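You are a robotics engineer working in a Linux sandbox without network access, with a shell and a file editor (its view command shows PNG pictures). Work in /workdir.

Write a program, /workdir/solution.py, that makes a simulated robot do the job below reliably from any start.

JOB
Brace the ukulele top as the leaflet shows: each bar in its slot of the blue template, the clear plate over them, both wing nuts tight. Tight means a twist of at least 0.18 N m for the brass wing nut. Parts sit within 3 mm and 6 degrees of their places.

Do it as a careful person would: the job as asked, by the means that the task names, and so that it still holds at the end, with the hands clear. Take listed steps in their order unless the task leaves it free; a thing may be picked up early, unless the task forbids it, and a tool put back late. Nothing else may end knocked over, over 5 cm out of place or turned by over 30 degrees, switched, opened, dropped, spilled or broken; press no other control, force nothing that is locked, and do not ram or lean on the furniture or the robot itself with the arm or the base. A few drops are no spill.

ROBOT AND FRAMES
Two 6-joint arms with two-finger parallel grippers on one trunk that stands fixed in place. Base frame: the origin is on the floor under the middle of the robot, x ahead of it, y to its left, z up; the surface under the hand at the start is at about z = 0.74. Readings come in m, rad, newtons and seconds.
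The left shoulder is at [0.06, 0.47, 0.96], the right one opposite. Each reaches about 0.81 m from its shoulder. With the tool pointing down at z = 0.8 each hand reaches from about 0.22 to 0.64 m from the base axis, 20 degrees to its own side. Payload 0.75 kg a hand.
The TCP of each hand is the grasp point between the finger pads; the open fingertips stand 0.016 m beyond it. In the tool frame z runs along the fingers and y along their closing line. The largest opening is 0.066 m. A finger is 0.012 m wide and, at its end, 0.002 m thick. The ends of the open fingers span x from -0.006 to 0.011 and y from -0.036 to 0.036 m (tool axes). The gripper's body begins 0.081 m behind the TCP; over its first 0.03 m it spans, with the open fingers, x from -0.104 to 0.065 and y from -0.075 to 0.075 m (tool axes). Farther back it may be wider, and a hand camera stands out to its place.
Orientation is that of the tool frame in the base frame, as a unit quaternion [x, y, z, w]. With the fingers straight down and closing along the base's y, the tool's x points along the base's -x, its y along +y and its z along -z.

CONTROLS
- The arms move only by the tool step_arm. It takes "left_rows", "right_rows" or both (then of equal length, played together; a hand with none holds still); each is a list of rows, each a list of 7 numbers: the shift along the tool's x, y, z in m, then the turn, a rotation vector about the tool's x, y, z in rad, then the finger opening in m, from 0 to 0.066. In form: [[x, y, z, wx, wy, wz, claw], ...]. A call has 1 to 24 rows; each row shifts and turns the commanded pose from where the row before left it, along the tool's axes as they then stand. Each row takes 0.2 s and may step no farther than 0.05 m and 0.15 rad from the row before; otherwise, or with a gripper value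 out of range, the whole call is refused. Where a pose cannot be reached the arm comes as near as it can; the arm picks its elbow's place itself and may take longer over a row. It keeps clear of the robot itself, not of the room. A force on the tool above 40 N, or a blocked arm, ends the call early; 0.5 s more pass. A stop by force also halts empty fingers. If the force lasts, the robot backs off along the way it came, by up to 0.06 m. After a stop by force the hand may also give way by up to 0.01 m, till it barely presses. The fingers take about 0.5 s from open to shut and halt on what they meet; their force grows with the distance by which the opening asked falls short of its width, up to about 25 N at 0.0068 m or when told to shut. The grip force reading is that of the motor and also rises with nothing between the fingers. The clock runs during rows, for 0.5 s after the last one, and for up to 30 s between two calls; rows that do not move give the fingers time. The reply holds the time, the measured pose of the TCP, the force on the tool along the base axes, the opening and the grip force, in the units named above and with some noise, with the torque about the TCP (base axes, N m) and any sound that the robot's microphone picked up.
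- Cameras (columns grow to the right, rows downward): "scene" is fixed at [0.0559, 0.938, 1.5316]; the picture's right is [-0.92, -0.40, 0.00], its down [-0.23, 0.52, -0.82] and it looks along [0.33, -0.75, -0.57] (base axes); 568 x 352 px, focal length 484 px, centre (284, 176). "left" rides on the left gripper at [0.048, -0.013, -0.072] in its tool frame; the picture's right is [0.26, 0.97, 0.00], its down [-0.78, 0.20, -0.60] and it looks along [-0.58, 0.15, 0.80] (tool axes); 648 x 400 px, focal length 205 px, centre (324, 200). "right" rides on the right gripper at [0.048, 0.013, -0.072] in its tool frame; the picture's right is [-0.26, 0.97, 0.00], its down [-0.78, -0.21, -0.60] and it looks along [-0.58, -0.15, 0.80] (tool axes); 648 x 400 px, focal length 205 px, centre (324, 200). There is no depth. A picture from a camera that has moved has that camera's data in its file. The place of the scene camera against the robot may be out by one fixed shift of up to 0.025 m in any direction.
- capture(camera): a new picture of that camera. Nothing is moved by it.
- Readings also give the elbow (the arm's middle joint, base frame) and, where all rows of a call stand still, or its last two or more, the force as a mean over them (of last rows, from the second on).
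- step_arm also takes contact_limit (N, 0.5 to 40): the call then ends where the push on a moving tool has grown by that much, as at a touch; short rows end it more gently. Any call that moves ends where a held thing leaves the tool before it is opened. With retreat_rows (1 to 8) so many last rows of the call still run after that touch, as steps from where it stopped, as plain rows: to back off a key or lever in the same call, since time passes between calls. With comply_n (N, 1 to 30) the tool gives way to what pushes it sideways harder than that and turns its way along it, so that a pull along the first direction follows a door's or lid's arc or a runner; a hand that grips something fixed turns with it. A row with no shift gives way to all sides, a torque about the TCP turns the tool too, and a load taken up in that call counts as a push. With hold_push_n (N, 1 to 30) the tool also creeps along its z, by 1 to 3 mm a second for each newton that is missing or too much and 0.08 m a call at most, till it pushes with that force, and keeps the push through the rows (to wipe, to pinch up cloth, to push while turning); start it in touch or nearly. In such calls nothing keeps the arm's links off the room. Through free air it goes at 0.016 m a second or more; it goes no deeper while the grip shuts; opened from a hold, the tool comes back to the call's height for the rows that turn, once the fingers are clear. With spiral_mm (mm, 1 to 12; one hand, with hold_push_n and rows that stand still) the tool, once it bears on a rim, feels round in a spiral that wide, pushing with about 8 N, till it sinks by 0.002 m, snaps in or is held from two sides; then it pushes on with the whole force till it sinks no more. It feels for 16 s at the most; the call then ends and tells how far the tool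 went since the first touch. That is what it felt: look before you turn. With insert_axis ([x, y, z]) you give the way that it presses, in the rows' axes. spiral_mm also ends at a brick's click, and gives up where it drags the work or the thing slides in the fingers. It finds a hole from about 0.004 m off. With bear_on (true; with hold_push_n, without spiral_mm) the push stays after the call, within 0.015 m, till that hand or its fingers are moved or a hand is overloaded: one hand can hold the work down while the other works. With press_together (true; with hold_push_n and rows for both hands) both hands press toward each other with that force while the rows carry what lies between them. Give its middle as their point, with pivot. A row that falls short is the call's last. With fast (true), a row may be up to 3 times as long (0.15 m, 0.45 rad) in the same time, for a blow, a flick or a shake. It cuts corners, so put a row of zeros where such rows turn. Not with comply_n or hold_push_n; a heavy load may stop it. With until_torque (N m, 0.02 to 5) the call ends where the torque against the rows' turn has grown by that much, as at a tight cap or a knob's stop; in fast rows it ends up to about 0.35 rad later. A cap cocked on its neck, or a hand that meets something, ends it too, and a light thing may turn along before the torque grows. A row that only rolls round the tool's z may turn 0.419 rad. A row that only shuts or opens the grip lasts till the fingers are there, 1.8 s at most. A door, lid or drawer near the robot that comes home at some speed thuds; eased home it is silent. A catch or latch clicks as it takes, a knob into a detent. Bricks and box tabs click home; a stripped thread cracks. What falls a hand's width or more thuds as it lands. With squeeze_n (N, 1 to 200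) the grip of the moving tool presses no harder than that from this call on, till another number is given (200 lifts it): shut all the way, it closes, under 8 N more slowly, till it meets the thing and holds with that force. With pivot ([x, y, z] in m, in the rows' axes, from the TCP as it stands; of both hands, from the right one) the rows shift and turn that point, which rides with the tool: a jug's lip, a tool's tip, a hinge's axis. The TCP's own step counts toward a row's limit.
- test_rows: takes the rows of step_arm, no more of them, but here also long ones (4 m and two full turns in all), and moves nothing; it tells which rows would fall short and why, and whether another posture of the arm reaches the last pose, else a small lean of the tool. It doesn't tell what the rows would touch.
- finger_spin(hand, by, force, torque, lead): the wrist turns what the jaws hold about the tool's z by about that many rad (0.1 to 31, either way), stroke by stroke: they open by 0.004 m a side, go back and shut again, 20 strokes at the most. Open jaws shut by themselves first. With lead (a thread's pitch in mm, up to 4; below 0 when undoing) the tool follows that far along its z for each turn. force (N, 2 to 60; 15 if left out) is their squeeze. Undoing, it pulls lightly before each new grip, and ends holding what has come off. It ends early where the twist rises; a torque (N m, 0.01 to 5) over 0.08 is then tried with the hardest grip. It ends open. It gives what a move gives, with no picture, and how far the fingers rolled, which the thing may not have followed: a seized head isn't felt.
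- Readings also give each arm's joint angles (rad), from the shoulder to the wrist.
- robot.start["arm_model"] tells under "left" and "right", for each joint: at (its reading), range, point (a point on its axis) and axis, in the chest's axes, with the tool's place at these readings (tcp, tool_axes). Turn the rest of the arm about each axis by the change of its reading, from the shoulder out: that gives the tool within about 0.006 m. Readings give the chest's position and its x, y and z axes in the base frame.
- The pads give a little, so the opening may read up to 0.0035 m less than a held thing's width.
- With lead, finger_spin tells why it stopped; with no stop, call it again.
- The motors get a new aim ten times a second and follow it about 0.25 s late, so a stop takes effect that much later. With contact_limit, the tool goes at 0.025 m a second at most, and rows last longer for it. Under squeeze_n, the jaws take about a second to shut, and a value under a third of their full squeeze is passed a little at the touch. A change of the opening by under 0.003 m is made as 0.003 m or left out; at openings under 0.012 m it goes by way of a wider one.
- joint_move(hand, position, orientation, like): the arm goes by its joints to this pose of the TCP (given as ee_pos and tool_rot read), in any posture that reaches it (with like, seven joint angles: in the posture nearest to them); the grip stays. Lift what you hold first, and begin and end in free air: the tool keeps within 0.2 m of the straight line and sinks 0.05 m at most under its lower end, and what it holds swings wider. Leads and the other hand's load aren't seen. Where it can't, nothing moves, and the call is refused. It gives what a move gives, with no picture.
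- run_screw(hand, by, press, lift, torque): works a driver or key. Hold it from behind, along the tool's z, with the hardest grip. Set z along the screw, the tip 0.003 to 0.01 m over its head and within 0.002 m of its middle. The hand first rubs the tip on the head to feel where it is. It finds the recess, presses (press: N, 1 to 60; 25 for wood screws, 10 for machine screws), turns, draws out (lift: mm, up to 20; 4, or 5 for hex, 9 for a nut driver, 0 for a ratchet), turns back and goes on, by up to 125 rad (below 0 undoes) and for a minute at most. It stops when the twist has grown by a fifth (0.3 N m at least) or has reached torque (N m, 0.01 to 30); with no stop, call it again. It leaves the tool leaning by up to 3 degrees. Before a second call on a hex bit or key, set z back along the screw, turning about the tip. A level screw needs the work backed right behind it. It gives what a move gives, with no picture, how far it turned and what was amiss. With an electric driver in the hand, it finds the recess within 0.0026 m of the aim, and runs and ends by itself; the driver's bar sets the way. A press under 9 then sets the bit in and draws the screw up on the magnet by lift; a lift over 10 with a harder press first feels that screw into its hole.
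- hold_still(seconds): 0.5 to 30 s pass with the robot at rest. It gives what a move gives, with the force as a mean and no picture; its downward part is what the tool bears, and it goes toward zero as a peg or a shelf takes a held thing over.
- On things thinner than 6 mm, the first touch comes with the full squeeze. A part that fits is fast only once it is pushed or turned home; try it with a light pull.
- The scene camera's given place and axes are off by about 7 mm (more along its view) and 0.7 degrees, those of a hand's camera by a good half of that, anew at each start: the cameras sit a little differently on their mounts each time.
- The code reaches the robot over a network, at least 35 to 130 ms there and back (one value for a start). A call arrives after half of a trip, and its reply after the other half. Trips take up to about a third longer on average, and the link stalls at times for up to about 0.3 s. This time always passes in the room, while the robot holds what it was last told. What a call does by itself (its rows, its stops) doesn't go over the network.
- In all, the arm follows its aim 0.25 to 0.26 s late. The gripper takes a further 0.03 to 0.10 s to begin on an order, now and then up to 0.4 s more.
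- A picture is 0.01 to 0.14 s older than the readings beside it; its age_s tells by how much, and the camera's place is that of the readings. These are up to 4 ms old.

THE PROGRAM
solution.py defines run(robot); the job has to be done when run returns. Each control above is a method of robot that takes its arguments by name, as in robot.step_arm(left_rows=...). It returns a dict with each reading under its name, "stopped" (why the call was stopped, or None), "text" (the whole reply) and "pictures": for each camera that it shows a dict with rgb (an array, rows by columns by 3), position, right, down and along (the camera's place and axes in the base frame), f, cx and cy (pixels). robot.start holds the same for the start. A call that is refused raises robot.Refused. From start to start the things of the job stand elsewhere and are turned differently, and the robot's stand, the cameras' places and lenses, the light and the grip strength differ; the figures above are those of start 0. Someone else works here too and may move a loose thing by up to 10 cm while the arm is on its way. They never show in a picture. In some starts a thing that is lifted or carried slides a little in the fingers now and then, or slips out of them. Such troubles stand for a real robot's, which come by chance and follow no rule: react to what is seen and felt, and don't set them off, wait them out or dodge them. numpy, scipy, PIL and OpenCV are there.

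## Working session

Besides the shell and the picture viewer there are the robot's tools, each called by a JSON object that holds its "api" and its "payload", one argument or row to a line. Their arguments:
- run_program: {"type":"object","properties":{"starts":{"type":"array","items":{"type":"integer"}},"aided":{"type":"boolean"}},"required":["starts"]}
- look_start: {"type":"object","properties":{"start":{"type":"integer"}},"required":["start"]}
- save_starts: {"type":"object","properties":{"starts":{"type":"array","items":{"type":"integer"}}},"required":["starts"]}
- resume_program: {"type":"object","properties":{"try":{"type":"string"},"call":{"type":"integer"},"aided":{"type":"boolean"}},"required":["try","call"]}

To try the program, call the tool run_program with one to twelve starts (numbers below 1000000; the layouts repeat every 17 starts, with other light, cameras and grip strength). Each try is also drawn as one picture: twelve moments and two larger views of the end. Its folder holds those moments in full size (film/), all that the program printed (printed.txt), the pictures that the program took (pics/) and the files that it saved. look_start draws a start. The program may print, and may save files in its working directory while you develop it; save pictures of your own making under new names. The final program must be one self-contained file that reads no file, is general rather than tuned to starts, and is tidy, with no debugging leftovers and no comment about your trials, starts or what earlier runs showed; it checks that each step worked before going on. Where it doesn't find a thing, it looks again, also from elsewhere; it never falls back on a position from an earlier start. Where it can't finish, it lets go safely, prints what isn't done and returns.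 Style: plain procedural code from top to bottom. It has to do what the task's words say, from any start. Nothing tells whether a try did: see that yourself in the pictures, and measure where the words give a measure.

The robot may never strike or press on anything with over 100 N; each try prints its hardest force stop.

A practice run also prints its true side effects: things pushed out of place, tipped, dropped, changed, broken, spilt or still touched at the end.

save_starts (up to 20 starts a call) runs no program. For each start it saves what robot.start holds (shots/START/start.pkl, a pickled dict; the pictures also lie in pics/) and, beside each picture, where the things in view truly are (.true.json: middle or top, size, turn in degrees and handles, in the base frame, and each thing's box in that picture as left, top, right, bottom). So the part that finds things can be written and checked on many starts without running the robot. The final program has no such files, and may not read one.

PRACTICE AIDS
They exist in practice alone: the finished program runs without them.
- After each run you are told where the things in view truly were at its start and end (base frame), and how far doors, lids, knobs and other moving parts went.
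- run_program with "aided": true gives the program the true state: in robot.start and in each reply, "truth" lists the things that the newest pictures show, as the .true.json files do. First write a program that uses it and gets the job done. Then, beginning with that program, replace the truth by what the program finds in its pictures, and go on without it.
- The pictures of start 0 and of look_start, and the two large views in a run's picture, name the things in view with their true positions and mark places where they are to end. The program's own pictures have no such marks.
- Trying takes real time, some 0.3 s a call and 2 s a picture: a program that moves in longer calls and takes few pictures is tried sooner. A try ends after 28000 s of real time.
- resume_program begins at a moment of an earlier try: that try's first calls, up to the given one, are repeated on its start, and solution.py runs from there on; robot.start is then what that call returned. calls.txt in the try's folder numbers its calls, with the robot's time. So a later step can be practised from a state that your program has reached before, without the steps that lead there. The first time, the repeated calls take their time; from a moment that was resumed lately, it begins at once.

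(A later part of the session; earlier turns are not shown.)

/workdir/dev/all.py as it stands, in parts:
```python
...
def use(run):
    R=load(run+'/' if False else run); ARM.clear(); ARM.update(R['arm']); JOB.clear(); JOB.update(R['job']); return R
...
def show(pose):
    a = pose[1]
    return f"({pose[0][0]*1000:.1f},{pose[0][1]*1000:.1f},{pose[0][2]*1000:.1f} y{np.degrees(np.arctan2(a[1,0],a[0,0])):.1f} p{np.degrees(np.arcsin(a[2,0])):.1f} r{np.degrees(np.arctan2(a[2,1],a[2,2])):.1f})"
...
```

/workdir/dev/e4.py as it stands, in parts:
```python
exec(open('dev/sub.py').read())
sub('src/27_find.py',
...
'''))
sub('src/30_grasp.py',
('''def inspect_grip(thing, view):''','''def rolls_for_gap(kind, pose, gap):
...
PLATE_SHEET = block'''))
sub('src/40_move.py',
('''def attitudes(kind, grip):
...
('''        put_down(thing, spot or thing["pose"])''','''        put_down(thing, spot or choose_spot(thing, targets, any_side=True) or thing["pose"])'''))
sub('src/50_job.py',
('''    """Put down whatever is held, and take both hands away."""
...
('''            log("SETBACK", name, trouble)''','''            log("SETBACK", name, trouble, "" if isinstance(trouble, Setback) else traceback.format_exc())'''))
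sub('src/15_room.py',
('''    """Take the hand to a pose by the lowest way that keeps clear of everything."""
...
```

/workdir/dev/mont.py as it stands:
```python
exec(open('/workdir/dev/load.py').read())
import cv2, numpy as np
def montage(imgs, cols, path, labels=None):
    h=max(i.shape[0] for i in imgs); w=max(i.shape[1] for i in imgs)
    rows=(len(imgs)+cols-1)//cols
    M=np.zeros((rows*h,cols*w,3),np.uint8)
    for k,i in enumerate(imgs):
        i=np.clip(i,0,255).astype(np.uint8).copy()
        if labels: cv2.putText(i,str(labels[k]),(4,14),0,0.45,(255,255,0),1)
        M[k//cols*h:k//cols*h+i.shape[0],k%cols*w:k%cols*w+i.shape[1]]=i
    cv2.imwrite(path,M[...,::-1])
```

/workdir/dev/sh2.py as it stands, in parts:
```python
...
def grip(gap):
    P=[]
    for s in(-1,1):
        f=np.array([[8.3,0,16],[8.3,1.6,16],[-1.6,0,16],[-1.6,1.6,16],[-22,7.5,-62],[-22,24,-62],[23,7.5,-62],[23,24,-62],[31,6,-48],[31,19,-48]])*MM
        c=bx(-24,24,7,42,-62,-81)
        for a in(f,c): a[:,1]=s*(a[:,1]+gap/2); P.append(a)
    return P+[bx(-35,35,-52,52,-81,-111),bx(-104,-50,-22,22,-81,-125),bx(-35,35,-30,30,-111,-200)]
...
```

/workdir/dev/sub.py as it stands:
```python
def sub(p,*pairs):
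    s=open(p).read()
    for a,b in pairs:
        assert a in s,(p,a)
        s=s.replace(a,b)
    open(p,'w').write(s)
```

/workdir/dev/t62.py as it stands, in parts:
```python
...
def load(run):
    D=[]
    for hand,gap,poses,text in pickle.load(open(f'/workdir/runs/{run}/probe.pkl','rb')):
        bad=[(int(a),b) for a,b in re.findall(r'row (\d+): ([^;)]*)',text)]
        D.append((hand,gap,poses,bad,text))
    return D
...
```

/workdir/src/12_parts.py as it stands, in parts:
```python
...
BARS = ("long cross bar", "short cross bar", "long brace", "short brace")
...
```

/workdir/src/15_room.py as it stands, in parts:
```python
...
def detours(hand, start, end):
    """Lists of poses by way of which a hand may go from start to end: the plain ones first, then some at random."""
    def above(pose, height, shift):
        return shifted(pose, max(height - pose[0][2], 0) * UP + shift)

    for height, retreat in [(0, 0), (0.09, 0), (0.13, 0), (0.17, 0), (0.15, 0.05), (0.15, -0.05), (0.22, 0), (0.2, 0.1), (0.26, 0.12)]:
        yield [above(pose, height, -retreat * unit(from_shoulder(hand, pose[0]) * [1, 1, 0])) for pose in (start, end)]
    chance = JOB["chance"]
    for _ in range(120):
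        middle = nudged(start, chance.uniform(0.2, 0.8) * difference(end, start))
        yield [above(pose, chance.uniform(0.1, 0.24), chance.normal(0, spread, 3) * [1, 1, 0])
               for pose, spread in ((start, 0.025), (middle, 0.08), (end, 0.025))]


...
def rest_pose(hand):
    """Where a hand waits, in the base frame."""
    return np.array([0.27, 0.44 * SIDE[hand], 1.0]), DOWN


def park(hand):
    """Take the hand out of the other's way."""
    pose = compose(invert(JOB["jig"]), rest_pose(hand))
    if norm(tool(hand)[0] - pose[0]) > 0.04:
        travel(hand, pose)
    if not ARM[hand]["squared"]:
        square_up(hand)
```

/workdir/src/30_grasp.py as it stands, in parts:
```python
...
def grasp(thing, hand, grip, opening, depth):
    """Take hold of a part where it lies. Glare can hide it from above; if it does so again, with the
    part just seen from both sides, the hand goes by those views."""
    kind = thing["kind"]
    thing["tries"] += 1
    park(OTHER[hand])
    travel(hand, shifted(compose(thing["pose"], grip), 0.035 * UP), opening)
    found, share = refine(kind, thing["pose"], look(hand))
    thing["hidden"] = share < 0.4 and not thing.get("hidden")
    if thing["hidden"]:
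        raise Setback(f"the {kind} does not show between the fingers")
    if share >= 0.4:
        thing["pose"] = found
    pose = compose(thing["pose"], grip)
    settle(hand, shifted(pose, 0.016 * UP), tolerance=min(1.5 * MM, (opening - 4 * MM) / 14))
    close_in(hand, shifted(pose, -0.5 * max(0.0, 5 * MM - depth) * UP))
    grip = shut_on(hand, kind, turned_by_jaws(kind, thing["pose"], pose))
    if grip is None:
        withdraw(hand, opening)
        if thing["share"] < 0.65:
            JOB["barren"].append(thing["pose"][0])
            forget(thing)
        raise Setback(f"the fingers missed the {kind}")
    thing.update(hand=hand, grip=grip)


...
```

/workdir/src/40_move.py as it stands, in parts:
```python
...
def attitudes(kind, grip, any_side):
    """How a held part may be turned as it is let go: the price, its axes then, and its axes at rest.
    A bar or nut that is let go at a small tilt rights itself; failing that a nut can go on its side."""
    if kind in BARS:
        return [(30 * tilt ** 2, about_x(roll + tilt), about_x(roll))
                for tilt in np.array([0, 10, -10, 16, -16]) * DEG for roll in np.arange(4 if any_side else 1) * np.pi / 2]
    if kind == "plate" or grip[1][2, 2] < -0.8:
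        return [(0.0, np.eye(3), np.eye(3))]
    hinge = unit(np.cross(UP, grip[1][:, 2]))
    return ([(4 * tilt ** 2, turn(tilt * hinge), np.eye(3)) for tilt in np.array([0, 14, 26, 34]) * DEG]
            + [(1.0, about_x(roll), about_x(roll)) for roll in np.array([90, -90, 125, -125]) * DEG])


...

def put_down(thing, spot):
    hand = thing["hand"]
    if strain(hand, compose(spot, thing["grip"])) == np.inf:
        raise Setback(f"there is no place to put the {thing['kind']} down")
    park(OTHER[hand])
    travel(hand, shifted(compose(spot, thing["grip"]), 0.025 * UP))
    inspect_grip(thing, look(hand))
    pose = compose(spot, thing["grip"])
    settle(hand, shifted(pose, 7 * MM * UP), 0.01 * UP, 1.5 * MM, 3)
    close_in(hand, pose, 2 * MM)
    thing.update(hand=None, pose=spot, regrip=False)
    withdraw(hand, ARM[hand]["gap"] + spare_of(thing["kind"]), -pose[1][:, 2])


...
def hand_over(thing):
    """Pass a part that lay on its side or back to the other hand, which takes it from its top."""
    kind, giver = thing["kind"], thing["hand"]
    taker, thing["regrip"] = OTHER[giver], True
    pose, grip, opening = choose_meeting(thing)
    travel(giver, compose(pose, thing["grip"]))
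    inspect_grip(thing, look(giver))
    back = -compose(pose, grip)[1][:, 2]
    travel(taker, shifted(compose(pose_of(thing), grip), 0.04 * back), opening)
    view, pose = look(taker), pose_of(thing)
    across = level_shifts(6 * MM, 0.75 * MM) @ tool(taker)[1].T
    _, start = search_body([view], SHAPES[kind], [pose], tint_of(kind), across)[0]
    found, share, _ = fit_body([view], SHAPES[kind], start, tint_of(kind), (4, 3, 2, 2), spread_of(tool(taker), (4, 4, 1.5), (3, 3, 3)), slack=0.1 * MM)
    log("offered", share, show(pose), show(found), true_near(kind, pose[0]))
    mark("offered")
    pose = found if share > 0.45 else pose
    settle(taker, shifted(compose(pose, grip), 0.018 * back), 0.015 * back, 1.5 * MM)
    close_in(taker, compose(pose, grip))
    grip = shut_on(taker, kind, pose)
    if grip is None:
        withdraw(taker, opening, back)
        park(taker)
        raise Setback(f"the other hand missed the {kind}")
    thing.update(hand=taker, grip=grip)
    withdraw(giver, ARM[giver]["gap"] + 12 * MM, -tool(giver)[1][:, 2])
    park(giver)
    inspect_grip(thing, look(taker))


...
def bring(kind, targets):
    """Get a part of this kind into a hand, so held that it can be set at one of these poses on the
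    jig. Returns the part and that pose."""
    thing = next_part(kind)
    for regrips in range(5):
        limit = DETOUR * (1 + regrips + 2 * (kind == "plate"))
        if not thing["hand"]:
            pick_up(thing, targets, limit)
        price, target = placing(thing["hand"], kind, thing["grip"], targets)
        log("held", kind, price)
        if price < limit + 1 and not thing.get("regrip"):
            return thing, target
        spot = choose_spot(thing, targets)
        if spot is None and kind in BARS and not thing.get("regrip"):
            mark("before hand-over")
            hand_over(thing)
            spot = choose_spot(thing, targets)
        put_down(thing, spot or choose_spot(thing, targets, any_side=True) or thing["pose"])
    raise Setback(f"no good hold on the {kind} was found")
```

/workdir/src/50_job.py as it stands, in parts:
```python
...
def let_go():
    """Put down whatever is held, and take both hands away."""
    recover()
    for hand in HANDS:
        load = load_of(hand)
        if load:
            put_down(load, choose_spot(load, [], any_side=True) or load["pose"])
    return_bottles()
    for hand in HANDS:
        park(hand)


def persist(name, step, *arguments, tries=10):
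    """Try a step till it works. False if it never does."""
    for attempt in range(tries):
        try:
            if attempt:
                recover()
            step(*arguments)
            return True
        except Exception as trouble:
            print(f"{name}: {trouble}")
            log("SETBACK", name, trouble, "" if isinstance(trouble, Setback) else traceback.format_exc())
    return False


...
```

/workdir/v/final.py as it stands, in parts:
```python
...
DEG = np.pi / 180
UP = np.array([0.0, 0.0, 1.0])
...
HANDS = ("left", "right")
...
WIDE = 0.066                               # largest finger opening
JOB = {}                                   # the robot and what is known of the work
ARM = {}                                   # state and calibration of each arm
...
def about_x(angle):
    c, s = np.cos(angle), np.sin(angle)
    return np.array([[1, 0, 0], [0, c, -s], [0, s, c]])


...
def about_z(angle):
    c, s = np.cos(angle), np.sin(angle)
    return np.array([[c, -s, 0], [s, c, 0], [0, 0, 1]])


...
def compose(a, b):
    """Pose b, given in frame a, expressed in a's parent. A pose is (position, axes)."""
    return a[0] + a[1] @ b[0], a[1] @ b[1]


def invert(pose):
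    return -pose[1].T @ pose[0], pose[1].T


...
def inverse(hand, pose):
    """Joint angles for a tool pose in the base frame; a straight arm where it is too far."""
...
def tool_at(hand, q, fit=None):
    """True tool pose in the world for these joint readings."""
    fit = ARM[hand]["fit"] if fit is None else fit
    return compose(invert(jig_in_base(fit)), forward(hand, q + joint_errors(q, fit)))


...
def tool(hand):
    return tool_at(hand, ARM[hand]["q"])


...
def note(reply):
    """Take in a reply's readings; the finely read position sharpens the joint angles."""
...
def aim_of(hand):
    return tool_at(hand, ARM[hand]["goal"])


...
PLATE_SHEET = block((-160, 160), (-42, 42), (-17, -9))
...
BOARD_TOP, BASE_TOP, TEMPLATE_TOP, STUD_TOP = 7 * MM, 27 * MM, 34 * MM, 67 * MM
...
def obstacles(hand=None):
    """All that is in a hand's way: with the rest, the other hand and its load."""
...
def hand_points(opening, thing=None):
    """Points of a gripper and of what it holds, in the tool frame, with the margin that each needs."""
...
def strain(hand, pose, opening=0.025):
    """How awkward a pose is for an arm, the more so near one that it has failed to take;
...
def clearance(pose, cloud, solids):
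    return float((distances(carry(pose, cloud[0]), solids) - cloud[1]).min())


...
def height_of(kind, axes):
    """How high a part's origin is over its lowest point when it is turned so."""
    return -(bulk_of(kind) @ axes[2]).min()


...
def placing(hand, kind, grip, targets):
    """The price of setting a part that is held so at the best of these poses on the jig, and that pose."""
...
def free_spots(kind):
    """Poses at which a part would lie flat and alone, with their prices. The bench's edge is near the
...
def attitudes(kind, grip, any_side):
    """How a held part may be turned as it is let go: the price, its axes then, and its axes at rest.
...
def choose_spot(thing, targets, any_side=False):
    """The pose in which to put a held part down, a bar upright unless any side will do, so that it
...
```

```bash
cd /workdir; cat dev/all.py; cat dev/hook.py; cat dev/t74.py; cat src/28_survey*
```

```text
import os
os.environ['OMP_NUM_THREADS']='1'; os.environ['OPENBLAS_NUM_THREADS']='1'
exec(open('/workdir/dev/mont.py').read())
src(*sorted(glob.glob('/workdir/src/[0-8]*.py')))
def log(*a): print(*a)
def use(run):
    R=load(run+'/' if False else run); ARM.clear(); ARM.update(R['arm']); JOB.clear(); JOB.update(R['job']); return R
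def surv(s):
    V,a,j,T=pickle.load(open(f'/workdir/dev/s{s}.pkl','rb')); ARM.clear(); ARM.update(a); JOB.clear(); JOB.update(j)
    for v in V: v['rgb']=v['rgb'].astype(np.float32); v['clear']=clear_of_fingers(v)
    return V,T
def draw(v,parts,pose,k=4,r=None,pts=None,col=(0,255,0)):
    P,px,n=outline(v,parts,pose,2); c=px.mean(0); r=r or int(np.abs(px-c).max()+12)
    M=np.array([[k,0,k*(r-c[0])],[0,k,k*(r-c[1])]]); im=cv2.warpAffine(v['rgb'],M,(2*r*k,2*r*k),flags=cv2.INTER_CUBIC)
    for p in px: cv2.circle(im,tuple(np.round(M@[*p,1]).astype(int)),1,col,-1)
    for p in (pts if pts is not None else []): cv2.circle(im,tuple(np.round(M@[*p,1]).astype(int)),1,(255,0,255),-1)
    return im
def show(pose):
    a = pose[1]
    return f"({pose[0][0]*1000:.1f},{pose[0][1]*1000:.1f},{pose[0][2]*1000:.1f} y{np.degrees(np.arctan2(a[1,0],a[0,0])):.1f} p{np.degrees(np.arcsin(a[2,0])):.1f} r{np.degrees(np.arctan2(a[2,1],a[2,2])):.1f})"
true_near=lambda *a: None


# ---- dev hooks
import pickle, time, traceback, base64, zlib
DEV = {"views": [], "calls": [], "log": open("log.txt", "w"), "truth": None, "clock": 0, "seen": {}, "marks": {}, "base": 0}
np.set_printoptions(linewidth=200, suppress=True, precision=2)
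def log(*a):
    if not a: return
    print(f"[{DEV['base'] + len(DEV['calls'])} {DEV['clock']:.0f}s]", *[round(float(x), 3) if isinstance(x, float) else x for x in a], file=DEV["log"], flush=True)
def mark(name=""):
    n = DEV["base"] + len(DEV["calls"])
    DEV["marks"][n] = pickle.dumps((n, ARM, {k: v for k, v in JOB.items() if k != "robot"}, DEV.get("origin"), DEV["seen"]))
    log("MARK", name)
def resumed(robot):
    if not STATE: return False
    n, a, j, DEV["origin"], DEV["seen"] = pickle.loads(zlib.decompress(base64.b64decode(STATE)))
    ARM.update(a); JOB.update(j); JOB["robot"] = robot; DEV["base"] = n
    return True
def truths(t):
    for x in t or []:
        if "size" in x and x["name"] == "bracing jig" and DEV.get("origin") is None: DEV["origin"] = np.array([*x["centre"][:2], 0.74])
    return [x for x in t or [] if "size" in x]
def true_near(kind, p):
    name = {"wing nut": "brass wing nut", "plate": "clear clamping plate"}.get(kind, kind)
    c = [(np.array(x["centre"]) - DEV["origin"], x["yaw"], x["tilt"]) for x in DEV["truth"] or [] if x["name"] == name]
    if not c: return None
    c = min(c, key=lambda x: norm(x[0] - p))
    return f"({c[0][0]*1000:.0f},{c[0][1]*1000:.0f},{c[0][2]*1000:.0f} y{c[1]:.0f} T{c[2]})"
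def show(pose):
    a = pose[1]
    return f"({pose[0][0]*1000:.1f},{pose[0][1]*1000:.1f},{pose[0][2]*1000:.1f} y{np.degrees(np.arctan2(a[1,0],a[0,0])):.1f} p{np.degrees(np.arcsin(a[2,0])):.1f} r{np.degrees(np.arctan2(a[2,1],a[2,2])):.1f})"
class Rec:
    def __init__(s, r): s.r = r; s.start = r.start; s.Refused = r.Refused; DEV["truth"] = truths(r.start.get("truth"))
    def __getattr__(s, n):
        def f(**k):
            try: o = getattr(s.r, n)(**k)
            except s.Refused as e:
                log("REFUSED", n, e); raise
            if o.get("truth") is not None: DEV["truth"] = truths(o["truth"])
            DEV["clock"] = o.get("clock", DEV["clock"])
            d = dict(o)
            d["pictures"] = {c: {**p, "rgb": cv2.imencode(".png", p["rgb"])[1]} for c, p in d["pictures"].items()} if n == "capture" else None
            DEV["calls"].append((n, k, d))
            if o.get("stopped"): log("STOPPED", n, o["stopped"])
            extra = [l for l in o.get("text", "").split("\n") if not l.startswith(("clock", "left_", "right_", "chest", "left joints", "right joints"))]
            if extra and n != "capture": log("TEXT", n, " | ".join(extra)[:500])
            return o
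        return f
_look = look
def look(hand):
    v = _look(hand)
    DEV["views"].append({**{a: b for a, b in v.items() if a in ("hand", "f", "q", "centre", "gap", "camera")}, "call": len(DEV["calls"]) - 1, "n": DEV["base"] + len(DEV["calls"]), "tag": DEV.get("tag"),
                         "tools": {h: tool(h) for h in HANDS}, "gaps": {h: ARM[h]["gap"] for h in HANDS}, "mount": camera_mount(hand), "truth": DEV["truth"],
                         "things": [dict(t) for t in JOB["things"]], "place": JOB["place"], "filled": list(JOB["filled"])})
    return v
_run = run
def run(robot):
    t = time.time()
    try: _run(Rec(robot))
    except Exception:
        log(traceback.format_exc()); print(traceback.format_exc()[-400:])
    mark("end")
    log("real time", time.time() - t, "cpu", time.process_time(), "MB", __import__("resource").getrusage(0).ru_maxrss / 1e3)
    pickle.dump({"start": robot.start, "calls": DEV["calls"], "views": DEV["views"], "arm": ARM, "job": {k: v for k, v in JOB.items() if k != "robot"}, "marks": DEV["marks"], "origin": DEV.get("origin")}, open("rec.pkl", "wb"))
exec(open('/workdir/dev/all.py').read())
import itertools
_l=[]
def log(*a): _l.append(a)
rng=np.random.default_rng(0)
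for run in sys.argv[1:]:
    R=use(run); JOB.update(things=[],place=HERE)
    for h in HANDS: ARM[h]['barred']=[]
    for order in (('cleaner','polish'),('polish','cleaner'),('cleaner','oil'),('oil','wax'),('polish','cleaner','oil')):
        JOB['bottles']=[{"kind": kind, "pose": (np.array([x, 0.34, HALF[kind][2]]), np.eye(3)), "hand": None} for kind, x in BOTTLE_ROW.items()]
        out=[];aside=[];t0=time.time()
        try:
            for n in order:
                b=next(b for b in JOB['bottles'] if n in b['kind']); half=HALF[b['kind']]; spot=b['pose'][0]+[0.02,-0.035,0]
                places = level_grid(np.arange(-0.1, 0.2, 0.015), np.arange(0.34, 0.4, 0.015), half[2]).reshape(-1, 3)
                places = places[distances(places * [1, 1, 0.3], clutter(b)) > half[0] + 10 * MM]
                op=2*SHAPES[b['kind']][1][:,0].max()+20*MM
                g,p=choose_cap_grip(b,'left',op,sorted(places,key=lambda p:-norm(p-spot)))
                out.append('%s->(%.0f,%.0f) %.1f'%(n,*(p[:2]*1000),_l[-1][1])); aside.append((b,b['pose'][0],op)); b['pose']=(p+np.r_[rng.normal(0,1.5*MM,2),0],np.eye(3))
            for b,home,op in aside[::-1]:
                g,p=choose_cap_grip(b,'left',op,[home]); out.append('back %.1f'%_l[-1][1]); b['pose']=(home,np.eye(3))
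        except Setback as e: out.append(str(e))
        print(run,int(run.split('start')[1])%17,out,'%.0fs'%(time.time()-t0),flush=True)


# ---------------------------------------------------------------- looking around

BAR_SIDE = [(-0.115, 0.25), (0.0, 0.26), (0.115, 0.26), (0.23, 0.29)]
NUT_SIDE = [(-0.05, -0.225), (0.15, -0.225)]
MIDDLE = [(-0.1, 0.07), (-0.1, -0.1), (0.03, 0.08), (0.03, -0.08), (0.17, 0.09), (0.17, -0.09)]


def gaze(hand, target, distance, heading, pitch=0.0, roll=0.0, ahead=0.3):
    """Tool pose from which the camera has the target in the free part of its picture."""
    axes = about_z(heading) @ about_y(pitch) @ about_x(roll) @ DOWN
    sight = unit(np.array([-ahead, 0.1 * SIDE[hand], 1.0]))
    return target - axes @ (distance * sight + camera_mount(hand)[0]), axes


def from_shoulder(hand, point):
    return point - carry(invert(JOB["jig"]), shoulder(hand))


def bearing(hand, point):
    offset = from_shoulder(hand, point)
    return np.arctan2(offset[1], offset[0])


def nearer_hand(point):
    return min(HANDS, key=lambda hand: norm(from_shoulder(hand, point)))


def look_at(hand, target, distance, heading, sight=-UP):
    """Look at a target, as nearly as reach and room allow along this line of sight and with the
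    hand turned to this heading. Returns a list of the one view, or an empty one."""
    options = []
    for swing in (0, -0.4, 0.4, -0.8, 0.8, -1.3, 1.3, -2, 2):
        for pitch in np.arange(-0.9, 0.76, 0.15):
            for roll in np.arange(-0.75, 0.76, 0.25):
                for farther in (0, 0.03, 0.07):
                    pose = gaze(hand, target, distance + farther, heading + swing, pitch, roll, 0.23)
                    seen = unit(target - carry(pose, ARM[hand]["mount"][0]))
                    options.append((norm(seen - sight) + 0.25 * abs(swing) + 5 * farther, pose))
    cloud, solids = hand_points(WIDE), obstacles(hand)
    for _, pose in sorted(options, key=lambda option: option[0]):
        if reachable(hand, pose, WIDE) and clearance(pose, cloud, solids) > 0.02:
            travel(hand, pose, WIDE)
            return [look(hand)]
    return []


def look_from_both_sides(hand, pose, distance=0.15, swing=0.0):
    """Two close views of a part, from either side of its length."""
    park(OTHER[hand])
    across = about_z(heading_of(pose) + swing)[:, 1]
    sights = [unit(0.65 * side * across - UP) for side in (1, -1)]
    return [view for sight in sights for view in look_at(hand, pose[0], distance, bearing(hand, pose[0]), sight)]


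def scan(hand, spots, swing):
    """Look down twice at each of those spots of the bench that are on this hand's side."""
    spots = [np.array([x, y, 0.01]) for x, y in spots]
    spots = [spot for spot in spots if nearer_hand(spot) == hand]
    if spots:
        park(OTHER[hand])
    return ([view for spot in spots for view in look_at(hand, spot, 0.21, swing - SIDE[hand] * np.pi / 2)]
            + [view for spot in spots[::-1] for view in look_at(hand, spot, 0.19, swing)])


def forget(thing):
    """Strike a part from the known things; the search for it will start where it was."""
    JOB["last"], thing["hand"] = pose_of(thing)[0], None
    JOB["things"] = [other for other in JOB["things"] if other is not thing]


def loose(kind):
    return [thing for thing in JOB["things"] if thing["kind"] == kind and not thing["done"]]


def next_part(kind):
    """The part of this kind to work on. If none is known, it is searched for, first where one
    was last, then over the whole bench, each time from other sides."""
    views, spots = [], BAR_SIDE + MIDDLE + NUT_SIDE
    for sweep, least in enumerate((0.6, 0.55, 0.42)):
        if loose(kind):
            break
        if sweep:
            JOB["things"] = [thing for thing in JOB["things"] if thing["done"] or thing["hand"] or thing["kind"] == "plate"]
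        nearest = [JOB["last"][:2]] + sorted(spots, key=lambda spot: norm(spot - JOB["last"][:2]))[:3]
        views += [view for hand in HANDS for view in scan(hand, spots if sweep else nearest, 0.7 * (sweep % 2) - 0.35 * sweep)]
        search_bench(views, least)
    if not loose(kind):
        JOB["barren"] = []
        raise Setback(f"no {kind} is to be seen")
    return max(loose(kind), key=lambda thing: (bool(thing["hand"]), thing["tries"] > 0, thing["pose"][1][2, 2] > 0.9, thing["share"]))


def study(hand, thing):
    """Make sure from close by that a part is there, and of how it lies."""
    kind, pose = thing["kind"], thing["pose"]
    views = look_from_both_sides(hand, pose, 0.2 if kind == "plate" else 0.15)
    for again in (False, True):
        if again:
            views += look_from_both_sides(hand, pose, 0.17, 0.9)
        near = [pose] + [guess for swing in (0, -0.25, 0.25)[:1 + 2 * again] for guess in guesses(kind, pose[0], heading_of(pose) + swing)]
        found, share = examine(views, kind, near, (16 if again else 8) * MM)
        log("study", kind, show(found), share, true_near(kind, found[0]))
        if share > (0.5 if again else 0.68):
            thing.update(pose=grounded(kind, found), share=max(share, thing["share"]))
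            return
    if not thing["tries"] and thing["share"] < 0.7:
        JOB["barren"].append(pose[0])
    forget(thing)
    raise Setback(f"the {kind} is not where it was seen")


# ---------------------------------------------------------------- getting ready

def begin(robot):
    JOB.clear()
    JOB.update(robot=robot, jig=(np.array([0.4, 0.0, 0.74]), np.eye(3)), place=HERE, filled=[], things=[], barren=[], aside=[],
               last=np.zeros(3), chance=np.random.default_rng(0))
    JOB["bottles"] = [{"kind": kind, "pose": (np.array([x, 0.34, HALF[kind][2]]), np.eye(3)), "hand": None}
                      for kind, x in BOTTLE_ROW.items()]
    for hand in HANDS:
        ARM[hand] = {"fit": np.zeros(len(PRIOR)), "sightings": [], "tips": [], "barred": [], "opening": WIDE, "trim": DROOP.copy()}
    note(robot.start)
    for hand in HANDS:
        take_over(hand)
        picture = robot.start["pictures"][hand]
        axes = Rotation.from_matrix(np.array([picture["right"], picture["down"], picture["along"]]).T).as_matrix()
        ARM[hand]["mount"] = compose(invert(ARM[hand]["command"]), (np.array(picture["position"]), axes))


def locate_jig():
    """Find the jig roughly, from where the hands are or else from above the bench's middle."""
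    guess = JOB["jig"]
    for hand, y in [(None, 0), ("left", 0.12), ("right", -0.12), ("left", -0.03), ("right", 0.03)]:
        if hand:
            park(OTHER[hand])
            travel(hand, gaze(hand, np.array([0, y, 0.03]), 0.33, 0.0, ahead=0.4))
        found = []
        for view in map(look, [hand] if hand else HANDS):
            read = compose(guess, view["camera"])
            found.append((search_jig(view, 0.25)[0], compose(read, invert(view["camera"]))))
        agree, pose = max(found, key=lambda sighting: sighting[0])
        log("jig", agree, show(pose))
        if agree >= 80:
            JOB["jig"] = np.r_[pose[0][:2], guess[0][2]], about_z(heading_of(pose))
            return
    raise Setback("the jig is not to be seen")


def learn_arm(hand):
    """Look at the jig from postures far apart, and fit the arm's errors to what is seen."""
    park(OTHER[hand])
    arm, cloud, solids = ARM[hand], hand_points(WIDE), obstacles(hand)
    poses = [gaze(hand, 0.03 * UP, distance, bearing(hand, np.zeros(3)) + heading, pitch, roll)
             for distance in (0.19, 0.26) for heading in (-1.8, -0.9, 0, 0.9, 1.8)
             for pitch in (-0.4, 0, 0.35) for roll in (-0.45, 0, 0.45)]
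    poses = [pose for pose in poses if reachable(hand, pose, WIDE) and clearance(pose, cloud, solids) > 0.04]
    spread = np.array([joints_for(hand, pose) for pose in poses]) * [4, 3, 2, 1.5, 1.5, 0.6]
    order = [int(np.argmin(norm(spread - spread.mean(0))))]
    while len(order) < 14:
        order.append(int(np.argmax(np.min([norm(spread - spread[i]) for i in order], 0))))
    views = []
    for i in sorted(order[:8], key=lambda i: spread[i, 5]) + order[8:]:
        travel(hand, poses[i])
        views.append(look(hand))
        find_fingertips(hand, views)
        calibrate(hand)
        views[-1].update(camera=camera_at(hand, arm["q"]), clear=clear_of_fingers(views[-1]))
        trial = dict(views[-1])
        agree, share, information = search_jig(trial, 0.06) if len(arm["sightings"]) < 5 else track_jig(trial, (8, 6, 4, 3, 2, 2), (0.01, 0.03))
        log("calib", hand, agree, round(share, 2), difference(trial["camera"], views[-1]["camera"]) * 1000, len(arm["tips"]))
        if agree >= 100 and share > 0.35:
            doubt = 6 * np.linalg.inv(information) + np.diag(np.repeat([0.35 * MM, 0.06 * DEG], 3) ** 2)
            arm["sightings"].append((arm["q"], trial["camera"], np.linalg.cholesky(np.linalg.inv(doubt)).T))
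            calibrate(hand)
        if len(arm["sightings"]) >= 8 and arm["tips"]:
            break
    if len(arm["sightings"]) < 5 or not arm["tips"]:
        raise Setback(f"the {hand} camera shows too little of the jig or of the fingers")
    for view in views:
        view["camera"] = camera_at(hand, view["q"])
    return views


def get_ready():
    """Find the jig, calibrate both arms on it, and find the parts."""
    if not any(ARM[hand]["sightings"] for hand in HANDS):
        locate_jig()
    for hand in HANDS:
        park(hand)
    views = []
    for hand in ("right", "left"):
        views += learn_arm(hand) + scan(hand, BAR_SIDE + NUT_SIDE, 0.0)
    search_bench(views, 0.55)
    next_part("plate")
```

```bash
cd /workdir; cat > dev/t80.py <<'E'
exec(open('/workdir/dev/all.py').read())
np.set_printoptions(precision=3,suppress=True,linewidth=200)
R=use('033_start120')
for i in range(426,435):
    n,k,d=R['calls'][i]
    if n=='capture': continue
    note(d); print(i,n,len(k.get('left_rows',[])),show(tool('left')),ARM['left']['q'],d['left_ft_force'],d['left_torque'],d['left_finger_gap'],d['stopped'])
n,k,d=R['calls'][429]
print(np.array(k['left_rows']))
print(d['text'][:1500])
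E
python3 dev/t80.py; sed -n 231,240p runs/033_start120/log.txt | cut -c1-400
```

```text
426 step_arm 2 (156.4,92.3,32.8 y-98.3 p43.0 r-162.2) [-0.47  0.2   0.57 -0.81  0.78 -1.56] [-7.3, 2.9, 6.5] [-0.1, 0.1, 0.1] 0.0222 None
427 step_arm 11 (151.8,96.0,53.3 y-97.8 p41.9 r-163.9) [-0.47  0.25  0.6  -0.76  0.83 -1.61] [11.4, -5.7, -8.6] [0.02, -0.11, 0.11] 0.0196 None
429 step_arm 18 (142.0,97.1,73.1 y-94.5 p40.9 r-168.6) [-0.47  0.3   0.61 -0.71  0.9  -1.71] [-10.6, 5.3, -1.2] [0.02, -0.05, 0.04] 0.0196 stopped in row 6 (left hand): the force on the tool passed its limit at 40 N (the readings are from after the stop); the commanded pose is now the measured one
430 step_arm 2 (144.3,100.0,73.2 y-94.2 p40.9 r-168.5) [-0.47  0.3   0.61 -0.7   0.9  -1.71] [-10.9, 4.6, -0.1] [0.02, -0.03, 0.09] 0.0196 None
431 step_arm 2 (144.4,99.9,73.2 y-94.2 p41.0 r-168.5) [-0.47  0.3   0.61 -0.71  0.9  -1.71] [-10.3, 5.4, -0.9] [0.05, -0.04, 0.06] 0.0196 None
432 step_arm 6 (147.0,100.4,114.9 y-95.1 p40.9 r-167.8) [-0.46  0.35  0.57 -0.66  0.96 -1.76] [1.3, -0.9, -7.1] [-0.01, -0.09, 0.14] 0.0196 None
433 joint_move 0 (145.0,101.6,111.6 y-94.9 p40.6 r-168.3) [-0.46  0.35  0.58 -0.66  0.96 -1.76] [10.2, -5.2, -3.8] [0.11, 0.15, -0.09] 0.0196 None
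434 step_arm 2 (144.6,101.7,111.2 y-94.9 p40.6 r-168.4) [-0.46  0.36  0.58 -0.66  0.96 -1.76] [9.3, -4.6, -3.5] [0.16, 0.11, -0.07] 0.0196 None
[[ 0.02 -0.01 -0.02  0.01  0.01  0.01  0.  ]
 [ 0.01 -0.   -0.01  0.   -0.   -0.    0.  ]
 [ 0.01 -0.   -0.01  0.   -0.   -0.    0.  ]
 [ 0.01  0.01  0.01 -0.02  0.   -0.02  0.  ]
 [ 0.01  0.01  0.   -0.02  0.   -0.01  0.  ]
 [ 0.01  0.01  0.   -0.02  0.   -0.01  0.  ]
 [ 0.01  0.01  0.   -0.02  0.   -0.01  0.  ]
 [ 0.01  0.01  0.   -0.02  0.   -0.01  0.  ]
 [ 0.    0.01  0.   -0.02  0.   -0.01  0.  ]
 [ 0.    0.01  0.   -0.02  0.   -0.01  0.  ]
 [ 0.    0.01  0.   -0.02 -0.   -0.01  0.  ]
 [ 0.    0.01  0.   -0.02 -0.   -0.01  0.  ]
 [ 0.    0.01  0.   -0.02 -0.   -0.01  0.  ]
 [ 0.    0.01  0.   -0.02 -0.   -0.01  0.  ]
 [ 0.    0.01  0.   -0.02 -0.   -0.01  0.  ]
 [ 0.    0.01  0.   -0.02 -0.   -0.01  0.  ]
 [-0.02  0.    0.02 -0.01 -0.01 -0.01  0.  ]
 [ 0.    0.    0.    0.    0.    0.    0.  ]]
clock: 889.3
left_ee_pos: [0.6032, 0.0797, 0.8091]
left_tool_rot: [0.667, -0.658, 0.293, 0.19]
left_ft_force: [-10.6, 5.3, -1.2]
left_torque: [0.02, -0.05, 0.04]
left_finger_gap: 0.0196
left_gripper_force: 33.1
left_joint angles: [0.471, 1.073, 0.0, 0.805, 0.705, 0.895, 1.707]
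left_elbow: [0.3201, 0.3371, 1.0511]
right_ee_pos: [0.2359, -0.437, 1.0064]
right_tool_rot: [0.01, 0.999, 0.045, -0.003]
right_ft_force: [0.7, -0.8, -0.4]
right_torque: [0.01, -0.01, 0.02]
right_finger_gap: 0.0659
right_gripper_force: 0.0
right_joint angles: [0.086, -0.6, 0.0, 2.29, 0.091, 1.449, 0.094]
right_elbow: [-0.0599, -0.48, 1.241]
left joints allow a turn about the tool's z of: [4.712, -1.222]
chest position: [-0.0002, -0.0002, 0.9598]
chest axes: [[1.0, 0.0, -0.0001], [0.0, 1.0, 0.0], [0.0001, 0.0, 1.0]]
stops so far: 1, the hardest at 40 N
stopped in row 6 (left hand): the force on the tool passed its limit at 40 N (the readings are from after the stop); the commanded pose is now the measured one
[429 888s] held plate 1.355
[430 889s] STOPPED step_arm stopped in row 6 (left hand): the force on the tool passed its limit at 40 N (the readings are from after the stop); the commanded pose is now the measured one
[430 889s] TEXT step_arm stops so far: 1, the hardest at 40 N | stopped in row 6 (left hand): the force on the tool passed its limit at 40 N (the readings are from after the stop); the commanded pose is now the measured one
[430 889s] SETBACK clear plate the left arm stopped: stopped in row 6 (left hand): the force on the tool passed its limit at 40 N (the readings are from after the stop); the commanded pose is now the measured one 
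[431 890s] TEXT step_arm stops so far: 1, the hardest at 40 N
[432 891s] TEXT step_arm stops so far: 1, the hardest at 40 N
[433 893s] TEXT step_arm stops so far: 1, the hardest at 40 N
[434 894s] TEXT joint_move stops so far: 1, the hardest at 40 N
[434 894s] held plate inf
[434 894s] spot plate inf None
```

```bash
cd /workdir; cat > dev/p90.py <<'E'
exec(open('dev/sub.py').read())
sub('src/15_room.py',
 ('[(0, 0), (0.09, 0), (0.13, 0), (0.17, 0),','[(0, 0), (0.1, 0), (0.13, 0), (0.17, 0),'),
 ('pose = compose(invert(JOB["jig"]), rest_pose(hand))\n','pose = tool_at(hand, inverse(hand, rest_pose(hand)))\n'))
sub('src/30_grasp.py',
 ('    thing.update(hand=hand, grip=grip)\n','    thing.update(hand=hand, grip=grip, taken=aim_of(hand))\n'))
sub('src/40_move.py',
 ('''    A bar or nut that is let go at a small tilt rights itself; failing that a nut can go on its side."""
    if kind in BARS:
        return [(30 * tilt ** 2, about_x(roll + tilt), about_x(roll))
                for tilt in np.array([0, 10, -10, 16, -16]) * DEG for roll in np.arange(4 if any_side else 1) * np.pi / 2]
    if kind == "plate" or grip[1][2, 2] < -0.8:
''','''    A part that is let go at a small tilt rights itself; failing that a nut can go on its side."""
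    if kind != "wing nut":
        return [(30 * tilt ** 2, about_x(roll + tilt), about_x(roll)) for tilt in np.array([0, 10, -10, 16, -16]) * DEG
                for roll in np.arange(4 if any_side and kind in BARS else 1) * np.pi / 2]
    if grip[1][2, 2] < -0.8:
'''),
 ('''def put_down(thing, spot):
    hand = thing["hand"]
''','''def put_down(thing, spot):
    """Put a held part down at this spot. With none, the hand goes back to where it took the part."""
    hand, spot = thing["hand"], spot or compose(thing["taken"], invert(thing["grip"]))
'''),
 ('    thing.update(hand=taker, grip=grip)\n','    thing.update(hand=taker, grip=grip, taken=compose(thing["pose"], grip))\n'),
 ('any_side=True) or thing["pose"])','any_side=True))'))
sub('src/50_job.py',
 ('any_side=True) or load["pose"])','any_side=True))'),
 ('''    """Try a step till it works. False if it never does."""
    for attempt in range(tries):
''','''    """Try a step till it works; halfway, postures that failed once get another chance. False if it never does."""
    for attempt in range(tries):
        if attempt == tries // 2:
            for hand in HANDS:
                ARM[hand]["barred"].clear()
'''))
E
python3 dev/p90.py; grep -n "def height_of" -A8 src/*.py; grep -n "def grounded" -A14 src/*.py; grep -n "rest_pose" src/*.py; sed -n 1,85p src/12_parts.py
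```

```text
src/27_find.py:59:def height_of(kind, axes):
src/27_find.py-60-    """How high a part's origin is over its lowest point when it is turned so."""
src/27_find.py-61-    return -(bulk_of(kind) @ axes[2]).min()
src/27_find.py-62-
src/27_find.py-63-
src/27_find.py-64-def resting(kind, spot, heading, roll=0.0):
src/27_find.py-65-    """The pose of a part that lies at this spot, propped up by any step under it."""
src/27_find.py-66-    along = np.linspace(-1, 1, 12) * HALF[kind][0]
src/27_find.py-67-    floor = ground(spot + along[:, None] * about_z(heading)[:, 0])
src/27_find.py:75:def grounded(kind, pose):
src/27_find.py-76-    """A fitted pose, made exact where the part lies flat on a level top."""
src/27_find.py-77-    for roll in (0, 125, -125) if kind == "wing nut" else (0, 90, 180, 270):
src/27_find.py-78-        flat = resting(kind, pose[0], heading_of(pose), roll * DEG)
src/27_find.py-79-        sag = abs(spine(kind, flat) - spine(kind, pose))[:, 2].max()
src/27_find.py-80-        if abs(flat[1][2, 0]) < 1e-6 and sag < 3.5 * MM and norm(difference(flat, pose)[3:]) < (9 if kind == "wing nut" else 20) * DEG:
src/27_find.py-81-            return flat
src/27_find.py-82-    return pose
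src/27_find.py-83-
src/27_find.py-84-
src/27_find.py-85-def guesses(kind, spot, heading):
src/27_find.py-86-    """The ways in which a part may lie about this spot and heading."""
src/27_find.py-87-    if kind == "wing nut":
src/27_find.py-88-        return [resting(kind, spot, swing * DEG, roll * DEG) for swing in range(0, 180, 20) for roll in (0, 90, -90, 125, -125)]
src/27_find.py-89-    swings = np.arange(-2, 3) * 2.5 * MM / HALF[kind][0]
src/15_room.py:172:def rest_pose(hand):
src/15_room.py:179:    pose = tool_at(hand, inverse(hand, rest_pose(hand)))
# ---------------------------------------------------------------- shapes

def block(xs, ys, zs):
    """Corners of a box whose extents are given in mm."""
    return np.array([[x, y, z] for z in zs for y in ys for x in xs]) * MM


def frustum(near, far):
    """Corners of the solid between two rectangles, each (xs, ys, z) in mm."""
    return np.vstack([block(xs, ys, [z]) for xs, ys, z in (near, far)])


def prism(profile, width):
    return np.array([[x, y, z] for x, z in profile for y in (-width / 2, width / 2)]) * MM


def cylinder(radius, zs):
    a = np.arange(0, 360, 15) * DEG
    return np.vstack([np.c_[radius * np.cos(a), radius * np.sin(a), z + 0 * a] for z in zs]) * MM


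def rounded_block(half, radius):
    """Corners of a box of these half sizes in mm whose edges are rounded."""
    bulge = radius * unit(np.array([[1, 0, 0], [0, 1, 0], [0, 0, 1], [1, 1, 0], [1, 0, 1], [0, 1, 1], [1, 1, 1]]))
    return (block(*[(-1, 1)] * 3)[:, None] * (np.array(half) - radius + bulge)).reshape(-1, 3)


def bar_shape(length, width):
    half = [(length / 2, -6.5), (length / 2, 0.5), (length / 2 - 12, 6.5)]
    return [prism(half + [(-x, z) for x, z in half], width)]


def bottle_shape(radius, height):
    cap = cylinder(0.57 * radius, (0.3 * height, 0.5 * height))
    return [np.vstack([cylinder(radius, (-0.5 * height, 0.17 * height)), cap[:len(cap) // 2]]), cap]


# Each part has its origin in its middle, x along its length and z up.
NUT_WING = np.array([(5.4, -7.8), (11.2, -6.1), (17, 2.5), (15, 8.5), (10, 7.1), (4.7, -0.3)])
NUT_HUB = -4 * MM * UP
SHAPES = {"long cross bar": bar_shape(108, 9), "short cross bar": bar_shape(84, 9),
          "long brace": bar_shape(88, 7), "short brace": bar_shape(42, 7),
          "wing nut": [cylinder(7.5, (-8.5, 0.5)), prism(NUT_WING, 3.2), prism(NUT_WING * [-1, 1], 3.2)],
          "plate": [rounded_block((85, 10, 9), 2.7)],              # seen by its wooden handle
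          "wax bottle": bottle_shape(23, 52), "oil bottle": bottle_shape(14, 80),
          "cleaner bottle": bottle_shape(11, 85), "polish bottle": bottle_shape(19, 100)}
BARS = ("long cross bar", "short cross bar", "long brace", "short brace")
PLATE_SHEET = block((-160, 160), (-42, 42), (-17, -9))
HALF = {kind: np.vstack(parts).max(0) for kind, parts in SHAPES.items()}


def bulk_of(kind):
    return np.vstack(SHAPES[kind] + [PLATE_SHEET] * (kind == "plate"))


# A finger, with y counted outward from its pad, and the rest of the gripper, in the tool frame.
TIP = np.array([3.4, 0, 16]) * MM
FINGER_END = frustum(((-1.55, 8.3), (0, 1.6), 16), ((-14.2, 15.6), (3.4, 17.3), -20))
FINGER_ROOT = [frustum(((-14.2, 15.6), (3.4, 17.3), -20), ((-22, 30), (6, 23), -49)),
               frustum(((-22, 30), (6, 23), -49), ((-26, 27), (7, 25), -66))]
FINGER = [frustum(((-1.6, 8.3), (0, 1.8), 16), ((-21, 23), (5.5, 26), -40)),
          frustum(((-21, 23), (5.5, 26), -40), ((-24, 31), (6, 26), -52)),
          frustum(((-24, 31), (6, 26), -52), ((-26, 24), (7, 27), -68))]
GRIPPER = [block((-26, 30), (-64, 64), (-81, -102)), block((-104, -45), (-28, 28), (-91, -135)),
           block((34, 65), (-25, 25), (-72, -95)), block((-32, 32), (-32, 32), (-102, -230))]


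def both_fingers(parts, gap):
    return [(part + [0, gap / 2, 0]) * [1, side, 1] for side in (-1, 1) for part in parts]


def fill(corners, spacing):
    """A grid of points throughout a solid of eight corners."""
    grid = corners.reshape(2, 2, 2, 3)
    for axis in range(3):
        near, far = grid.take([0], axis), grid.take([1], axis)
        count = int(norm(far - near).max() / spacing) + 2
        grid = np.concatenate([near + (far - near) * share for share in np.linspace(0, 1, count)], axis)
    return grid.reshape(-1, 3)


FINGER_POINTS = np.vstack([fill(part, 11 * MM) for part in FINGER])
GRIPPER_POINTS = np.vstack([fill(part, 17 * MM) for part in GRIPPER])
```

```bash
cd /workdir; cat > dev/t81.py <<'E'
exec(open('/workdir/dev/all.py').read())
np.set_printoptions(precision=3,suppress=True,linewidth=200)
R=use('033_start120')
pl=[t for t in JOB['things'] if t['kind']=='plate'][0]
level = STUD_TOP - PLATE_SHEET[0, 2]
T=[(level * UP, about_z(angle * DEG)) for angle in (90, -90)]
print(pl['hand'],placing('left','plate',pl['grip'],T)[0])
t=time.time(); s=choose_spot(pl,T); print(time.time()-t)
for h in HANDS: ARM[h]['barred'].clear()
print(placing('left','plate',pl['grip'],T)[0])
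for run in ['033_start120','033_start108','033_start112','033_start115']:
    R=use(run)
    for h in HANDS:
        p=tool_at(h,inverse(h,rest_pose(h))); o=compose(invert(JOB['jig']),rest_pose(h))
        print(run,h,show(p),show(o),strain(h,p,WIDE),clearance(p,hand_points(WIDE),obstacles()))
E
python3 dev/t81.py; python3 dev/final.py /workdir/solution.py; python3 -m py_compile solution.py
```

```text
left inf
spot plate inf None
1.166520595550537
1.3548301097160562
033_start120 left (-194.1,453.7,260.4 y178.6 p-0.3 r-178.4) (-193.3,450.4,260.0 y177.9 p0.0 r180.0) 0.07379952261116189 0.043000000000000003
033_start120 right (-190.1,-431.4,262.3 y179.1 p-2.6 r-175.3) (-226.1,-428.9,260.0 y177.9 p0.0 r180.0) 0.07379507941491968 0.043000000000000003
033_start108 left (-43.7,409.8,258.9 y179.9 p0.9 r177.2) (-40.7,398.2,260.0 y-179.3 p0.0 r180.0) 0.07379970887839096 0.043000000000000003
033_start108 right (-42.4,-478.4,262.7 y-178.6 p0.5 r-177.8) (-29.6,-481.8,260.0 y-179.3 p0.0 r180.0) 0.07378957357843591 0.043000000000000003
033_start112 left (-43.2,307.0,259.4 y-176.9 p1.2 r179.0) (-56.4,316.4,260.0 y-176.6 p0.0 r180.0) 0.07379815804808001 0.043000000000000003
033_start112 right (-45.2,-575.3,261.8 y-177.3 p-2.8 r-179.2) (-4.5,-562.1,260.0 y-176.6 p0.0 r180.0) 0.07378997616224146 0.043000000000000003
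033_start115 left (-92.1,456.3,259.0 y-179.3 p1.1 r179.8) (-70.9,455.6,260.0 y177.3 p0.0 r180.0) 0.07379359548255371 0.043000000000000003
033_start115 right (-91.2,-428.0,260.8 y178.1 p1.1 r-179.3) (-112.1,-423.4,260.0 y177.3 p0.0 r180.0) 0.07379784656699107 0.043000000000000003
unused top {'run'}
UNDEFINED in persist {'tries'}
/workdir/solution.py 2273 lines; longest 160
```

```bash
cd /workdir; cat > dev/t81.py <<'E'
exec(open('/workdir/dev/all.py').read())
np.set_printoptions(precision=3,suppress=True,linewidth=200)
R=use('033_start120')
pl=[t for t in JOB['things'] if t['kind']=='plate'][0]
print(show(JOB['place']),show(pl['grip']))
S=list(free_spots('plate')); print(len(S))
for p,s in S:
    out=[]
    for extra,held,end in attitudes('plate',pl['grip'],False):
        rel=compose(s,(height_of('plate',held)*UP,held)); pose=compose(rel,pl['grip'])
        out.append((round(strain('left',pose),2),round(1000*clearance(pose,hand_points(0.03),obstacles()),1)))
    print(p,show(s),out)
for run in ['033_start108','033_start112','033_start115']:
    R=use(run); JOB['things']=[]; print(run,show(JOB['place']),len(list(free_spots('plate'))))
E
python3 dev/t81.py
```

```text
(-2.7,-9.0,-0.0 y-0.6 p0.0 r0.0) (32.3,0.2,10.4 y-179.5 p43.6 r-180.0)
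22
0 (153.7,-70.5,7.0 y89.4 p0.0 r0.0) [(inf, 13.8), (inf, 16.9), (inf, 16.4), (inf, 18.0), (inf, 17.2)]
0 (153.7,-70.5,7.0 y-90.6 p0.0 r0.0) [(inf, 13.8), (inf, 15.1), (inf, 16.4), (inf, 15.8), (inf, 17.2)]
0 (153.9,-50.5,7.0 y89.4 p0.0 r0.0) [(inf, 13.8), (inf, 16.9), (inf, 16.4), (inf, 18.0), (inf, 17.2)]
0 (153.9,-50.5,7.0 y-90.6 p0.0 r0.0) [(inf, 13.8), (inf, 16.9), (inf, 16.4), (inf, 18.0), (inf, 17.2)]
0 (154.1,-30.5,7.0 y89.4 p0.0 r0.0) [(inf, 13.8), (inf, 16.9), (inf, 16.4), (inf, 18.0), (inf, 17.2)]
0 (154.1,-30.5,7.0 y-90.6 p0.0 r0.0) [(inf, 13.8), (inf, 16.9), (inf, 16.4), (inf, 18.0), (inf, 17.2)]
0 (154.3,-10.5,7.0 y89.4 p0.0 r0.0) [(inf, 13.8), (inf, 16.9), (inf, 16.4), (inf, 18.0), (inf, 17.2)]
0 (154.3,-10.5,7.0 y-90.6 p0.0 r0.0) [(inf, 13.8), (inf, 16.9), (inf, 16.4), (inf, 18.0), (inf, 17.2)]
0 (154.5,9.5,7.0 y89.4 p0.0 r0.0) [(inf, 13.8), (inf, 16.9), (inf, 16.4), (inf, 18.0), (inf, 17.2)]
0 (154.5,9.5,7.0 y-90.6 p0.0 r0.0) [(inf, 13.8), (inf, 16.9), (inf, 16.4), (inf, 18.0), (inf, 17.2)]
0 (154.7,29.5,7.0 y89.4 p0.0 r0.0) [(inf, 13.8), (inf, 16.9), (inf, 16.4), (inf, 18.0), (inf, 17.2)]
0 (154.7,29.5,7.0 y-90.6 p0.0 r0.0) [(inf, 13.8), (inf, 16.9), (inf, 16.4), (inf, 18.0), (inf, 17.2)]
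0 (154.9,49.5,7.0 y89.4 p0.0 r0.0) [(inf, 13.8), (inf, 16.9), (inf, 16.4), (inf, 18.0), (np.float64(1.07), 17.2)]
0 (154.9,49.5,7.0 y-90.6 p0.0 r0.0) [(inf, 13.8), (inf, 16.9), (inf, 16.4), (inf, 18.0), (inf, 17.2)]
0 (155.1,69.5,7.0 y89.4 p0.0 r0.0) [(inf, 13.8), (inf, 16.9), (inf, 16.4), (inf, 18.0), (np.float64(0.72), 17.2)]
0 (155.1,69.5,7.0 y-90.6 p0.0 r0.0) [(inf, 13.8), (inf, 16.9), (inf, 16.4), (inf, 18.0), (inf, 17.2)]
0 (155.3,89.5,7.0 y89.4 p0.0 r0.0) [(inf, 13.8), (inf, 16.9), (np.float64(0.94), 16.4), (inf, 18.0), (np.float64(0.53), 17.2)]
0 (155.3,89.5,7.0 y-90.6 p0.0 r0.0) [(inf, 13.8), (inf, 16.9), (inf, 16.4), (inf, 18.0), (inf, 17.2)]
0 (155.5,109.5,7.0 y89.4 p0.0 r0.0) [(inf, 4.5), (inf, 3.9), (np.float64(0.68), 6.5), (inf, 4.0), (np.float64(0.43), 8.4)]
0 (155.5,109.5,7.0 y-90.6 p0.0 r0.0) [(inf, 13.8), (inf, 16.9), (inf, 16.4), (inf, 18.0), (inf, 17.2)]
0 (155.7,129.5,7.0 y89.4 p0.0 r0.0) [(inf, -14.4), (inf, -16.1), (np.float64(0.53), -9.9), (inf, -15.7), (np.float64(0.36), -7.5)]
0 (155.7,129.5,7.0 y-90.6 p0.0 r0.0) [(inf, 13.8), (inf, 16.9), (inf, 16.4), (inf, 18.0), (inf, 17.2)]
033_start108 (0.1,1.4,-0.0 y-0.0 p0.0 r0.0) 20
033_start112 (-1.8,-0.7,-0.0 y-0.8 p0.0 r0.0) 20
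033_start115 (-1.0,0.9,-0.0 y-0.2 p0.0 r0.0) 20
```

```bash
cd /workdir; cp -r src src_bak_0540; cp solution.py v/final_0540.py; grep -n "log(\|mark(\|true_near\|show(" solution.py | head; md5sum solution.py
```

```text
668:    return np.concatenate([np.log(colours + 12), np.clip((colours[..., 1:2] - 195) / 30, 0, 1)], -1)
742:    warmth = np.log((colours[..., 0] + 12) / (colours[..., 2] + 12))
963:    light = np.log(view["rgb"].sum(2) + 40.0)
a4a7fc355de078bf5505d0ad4c152324  solution.py
```

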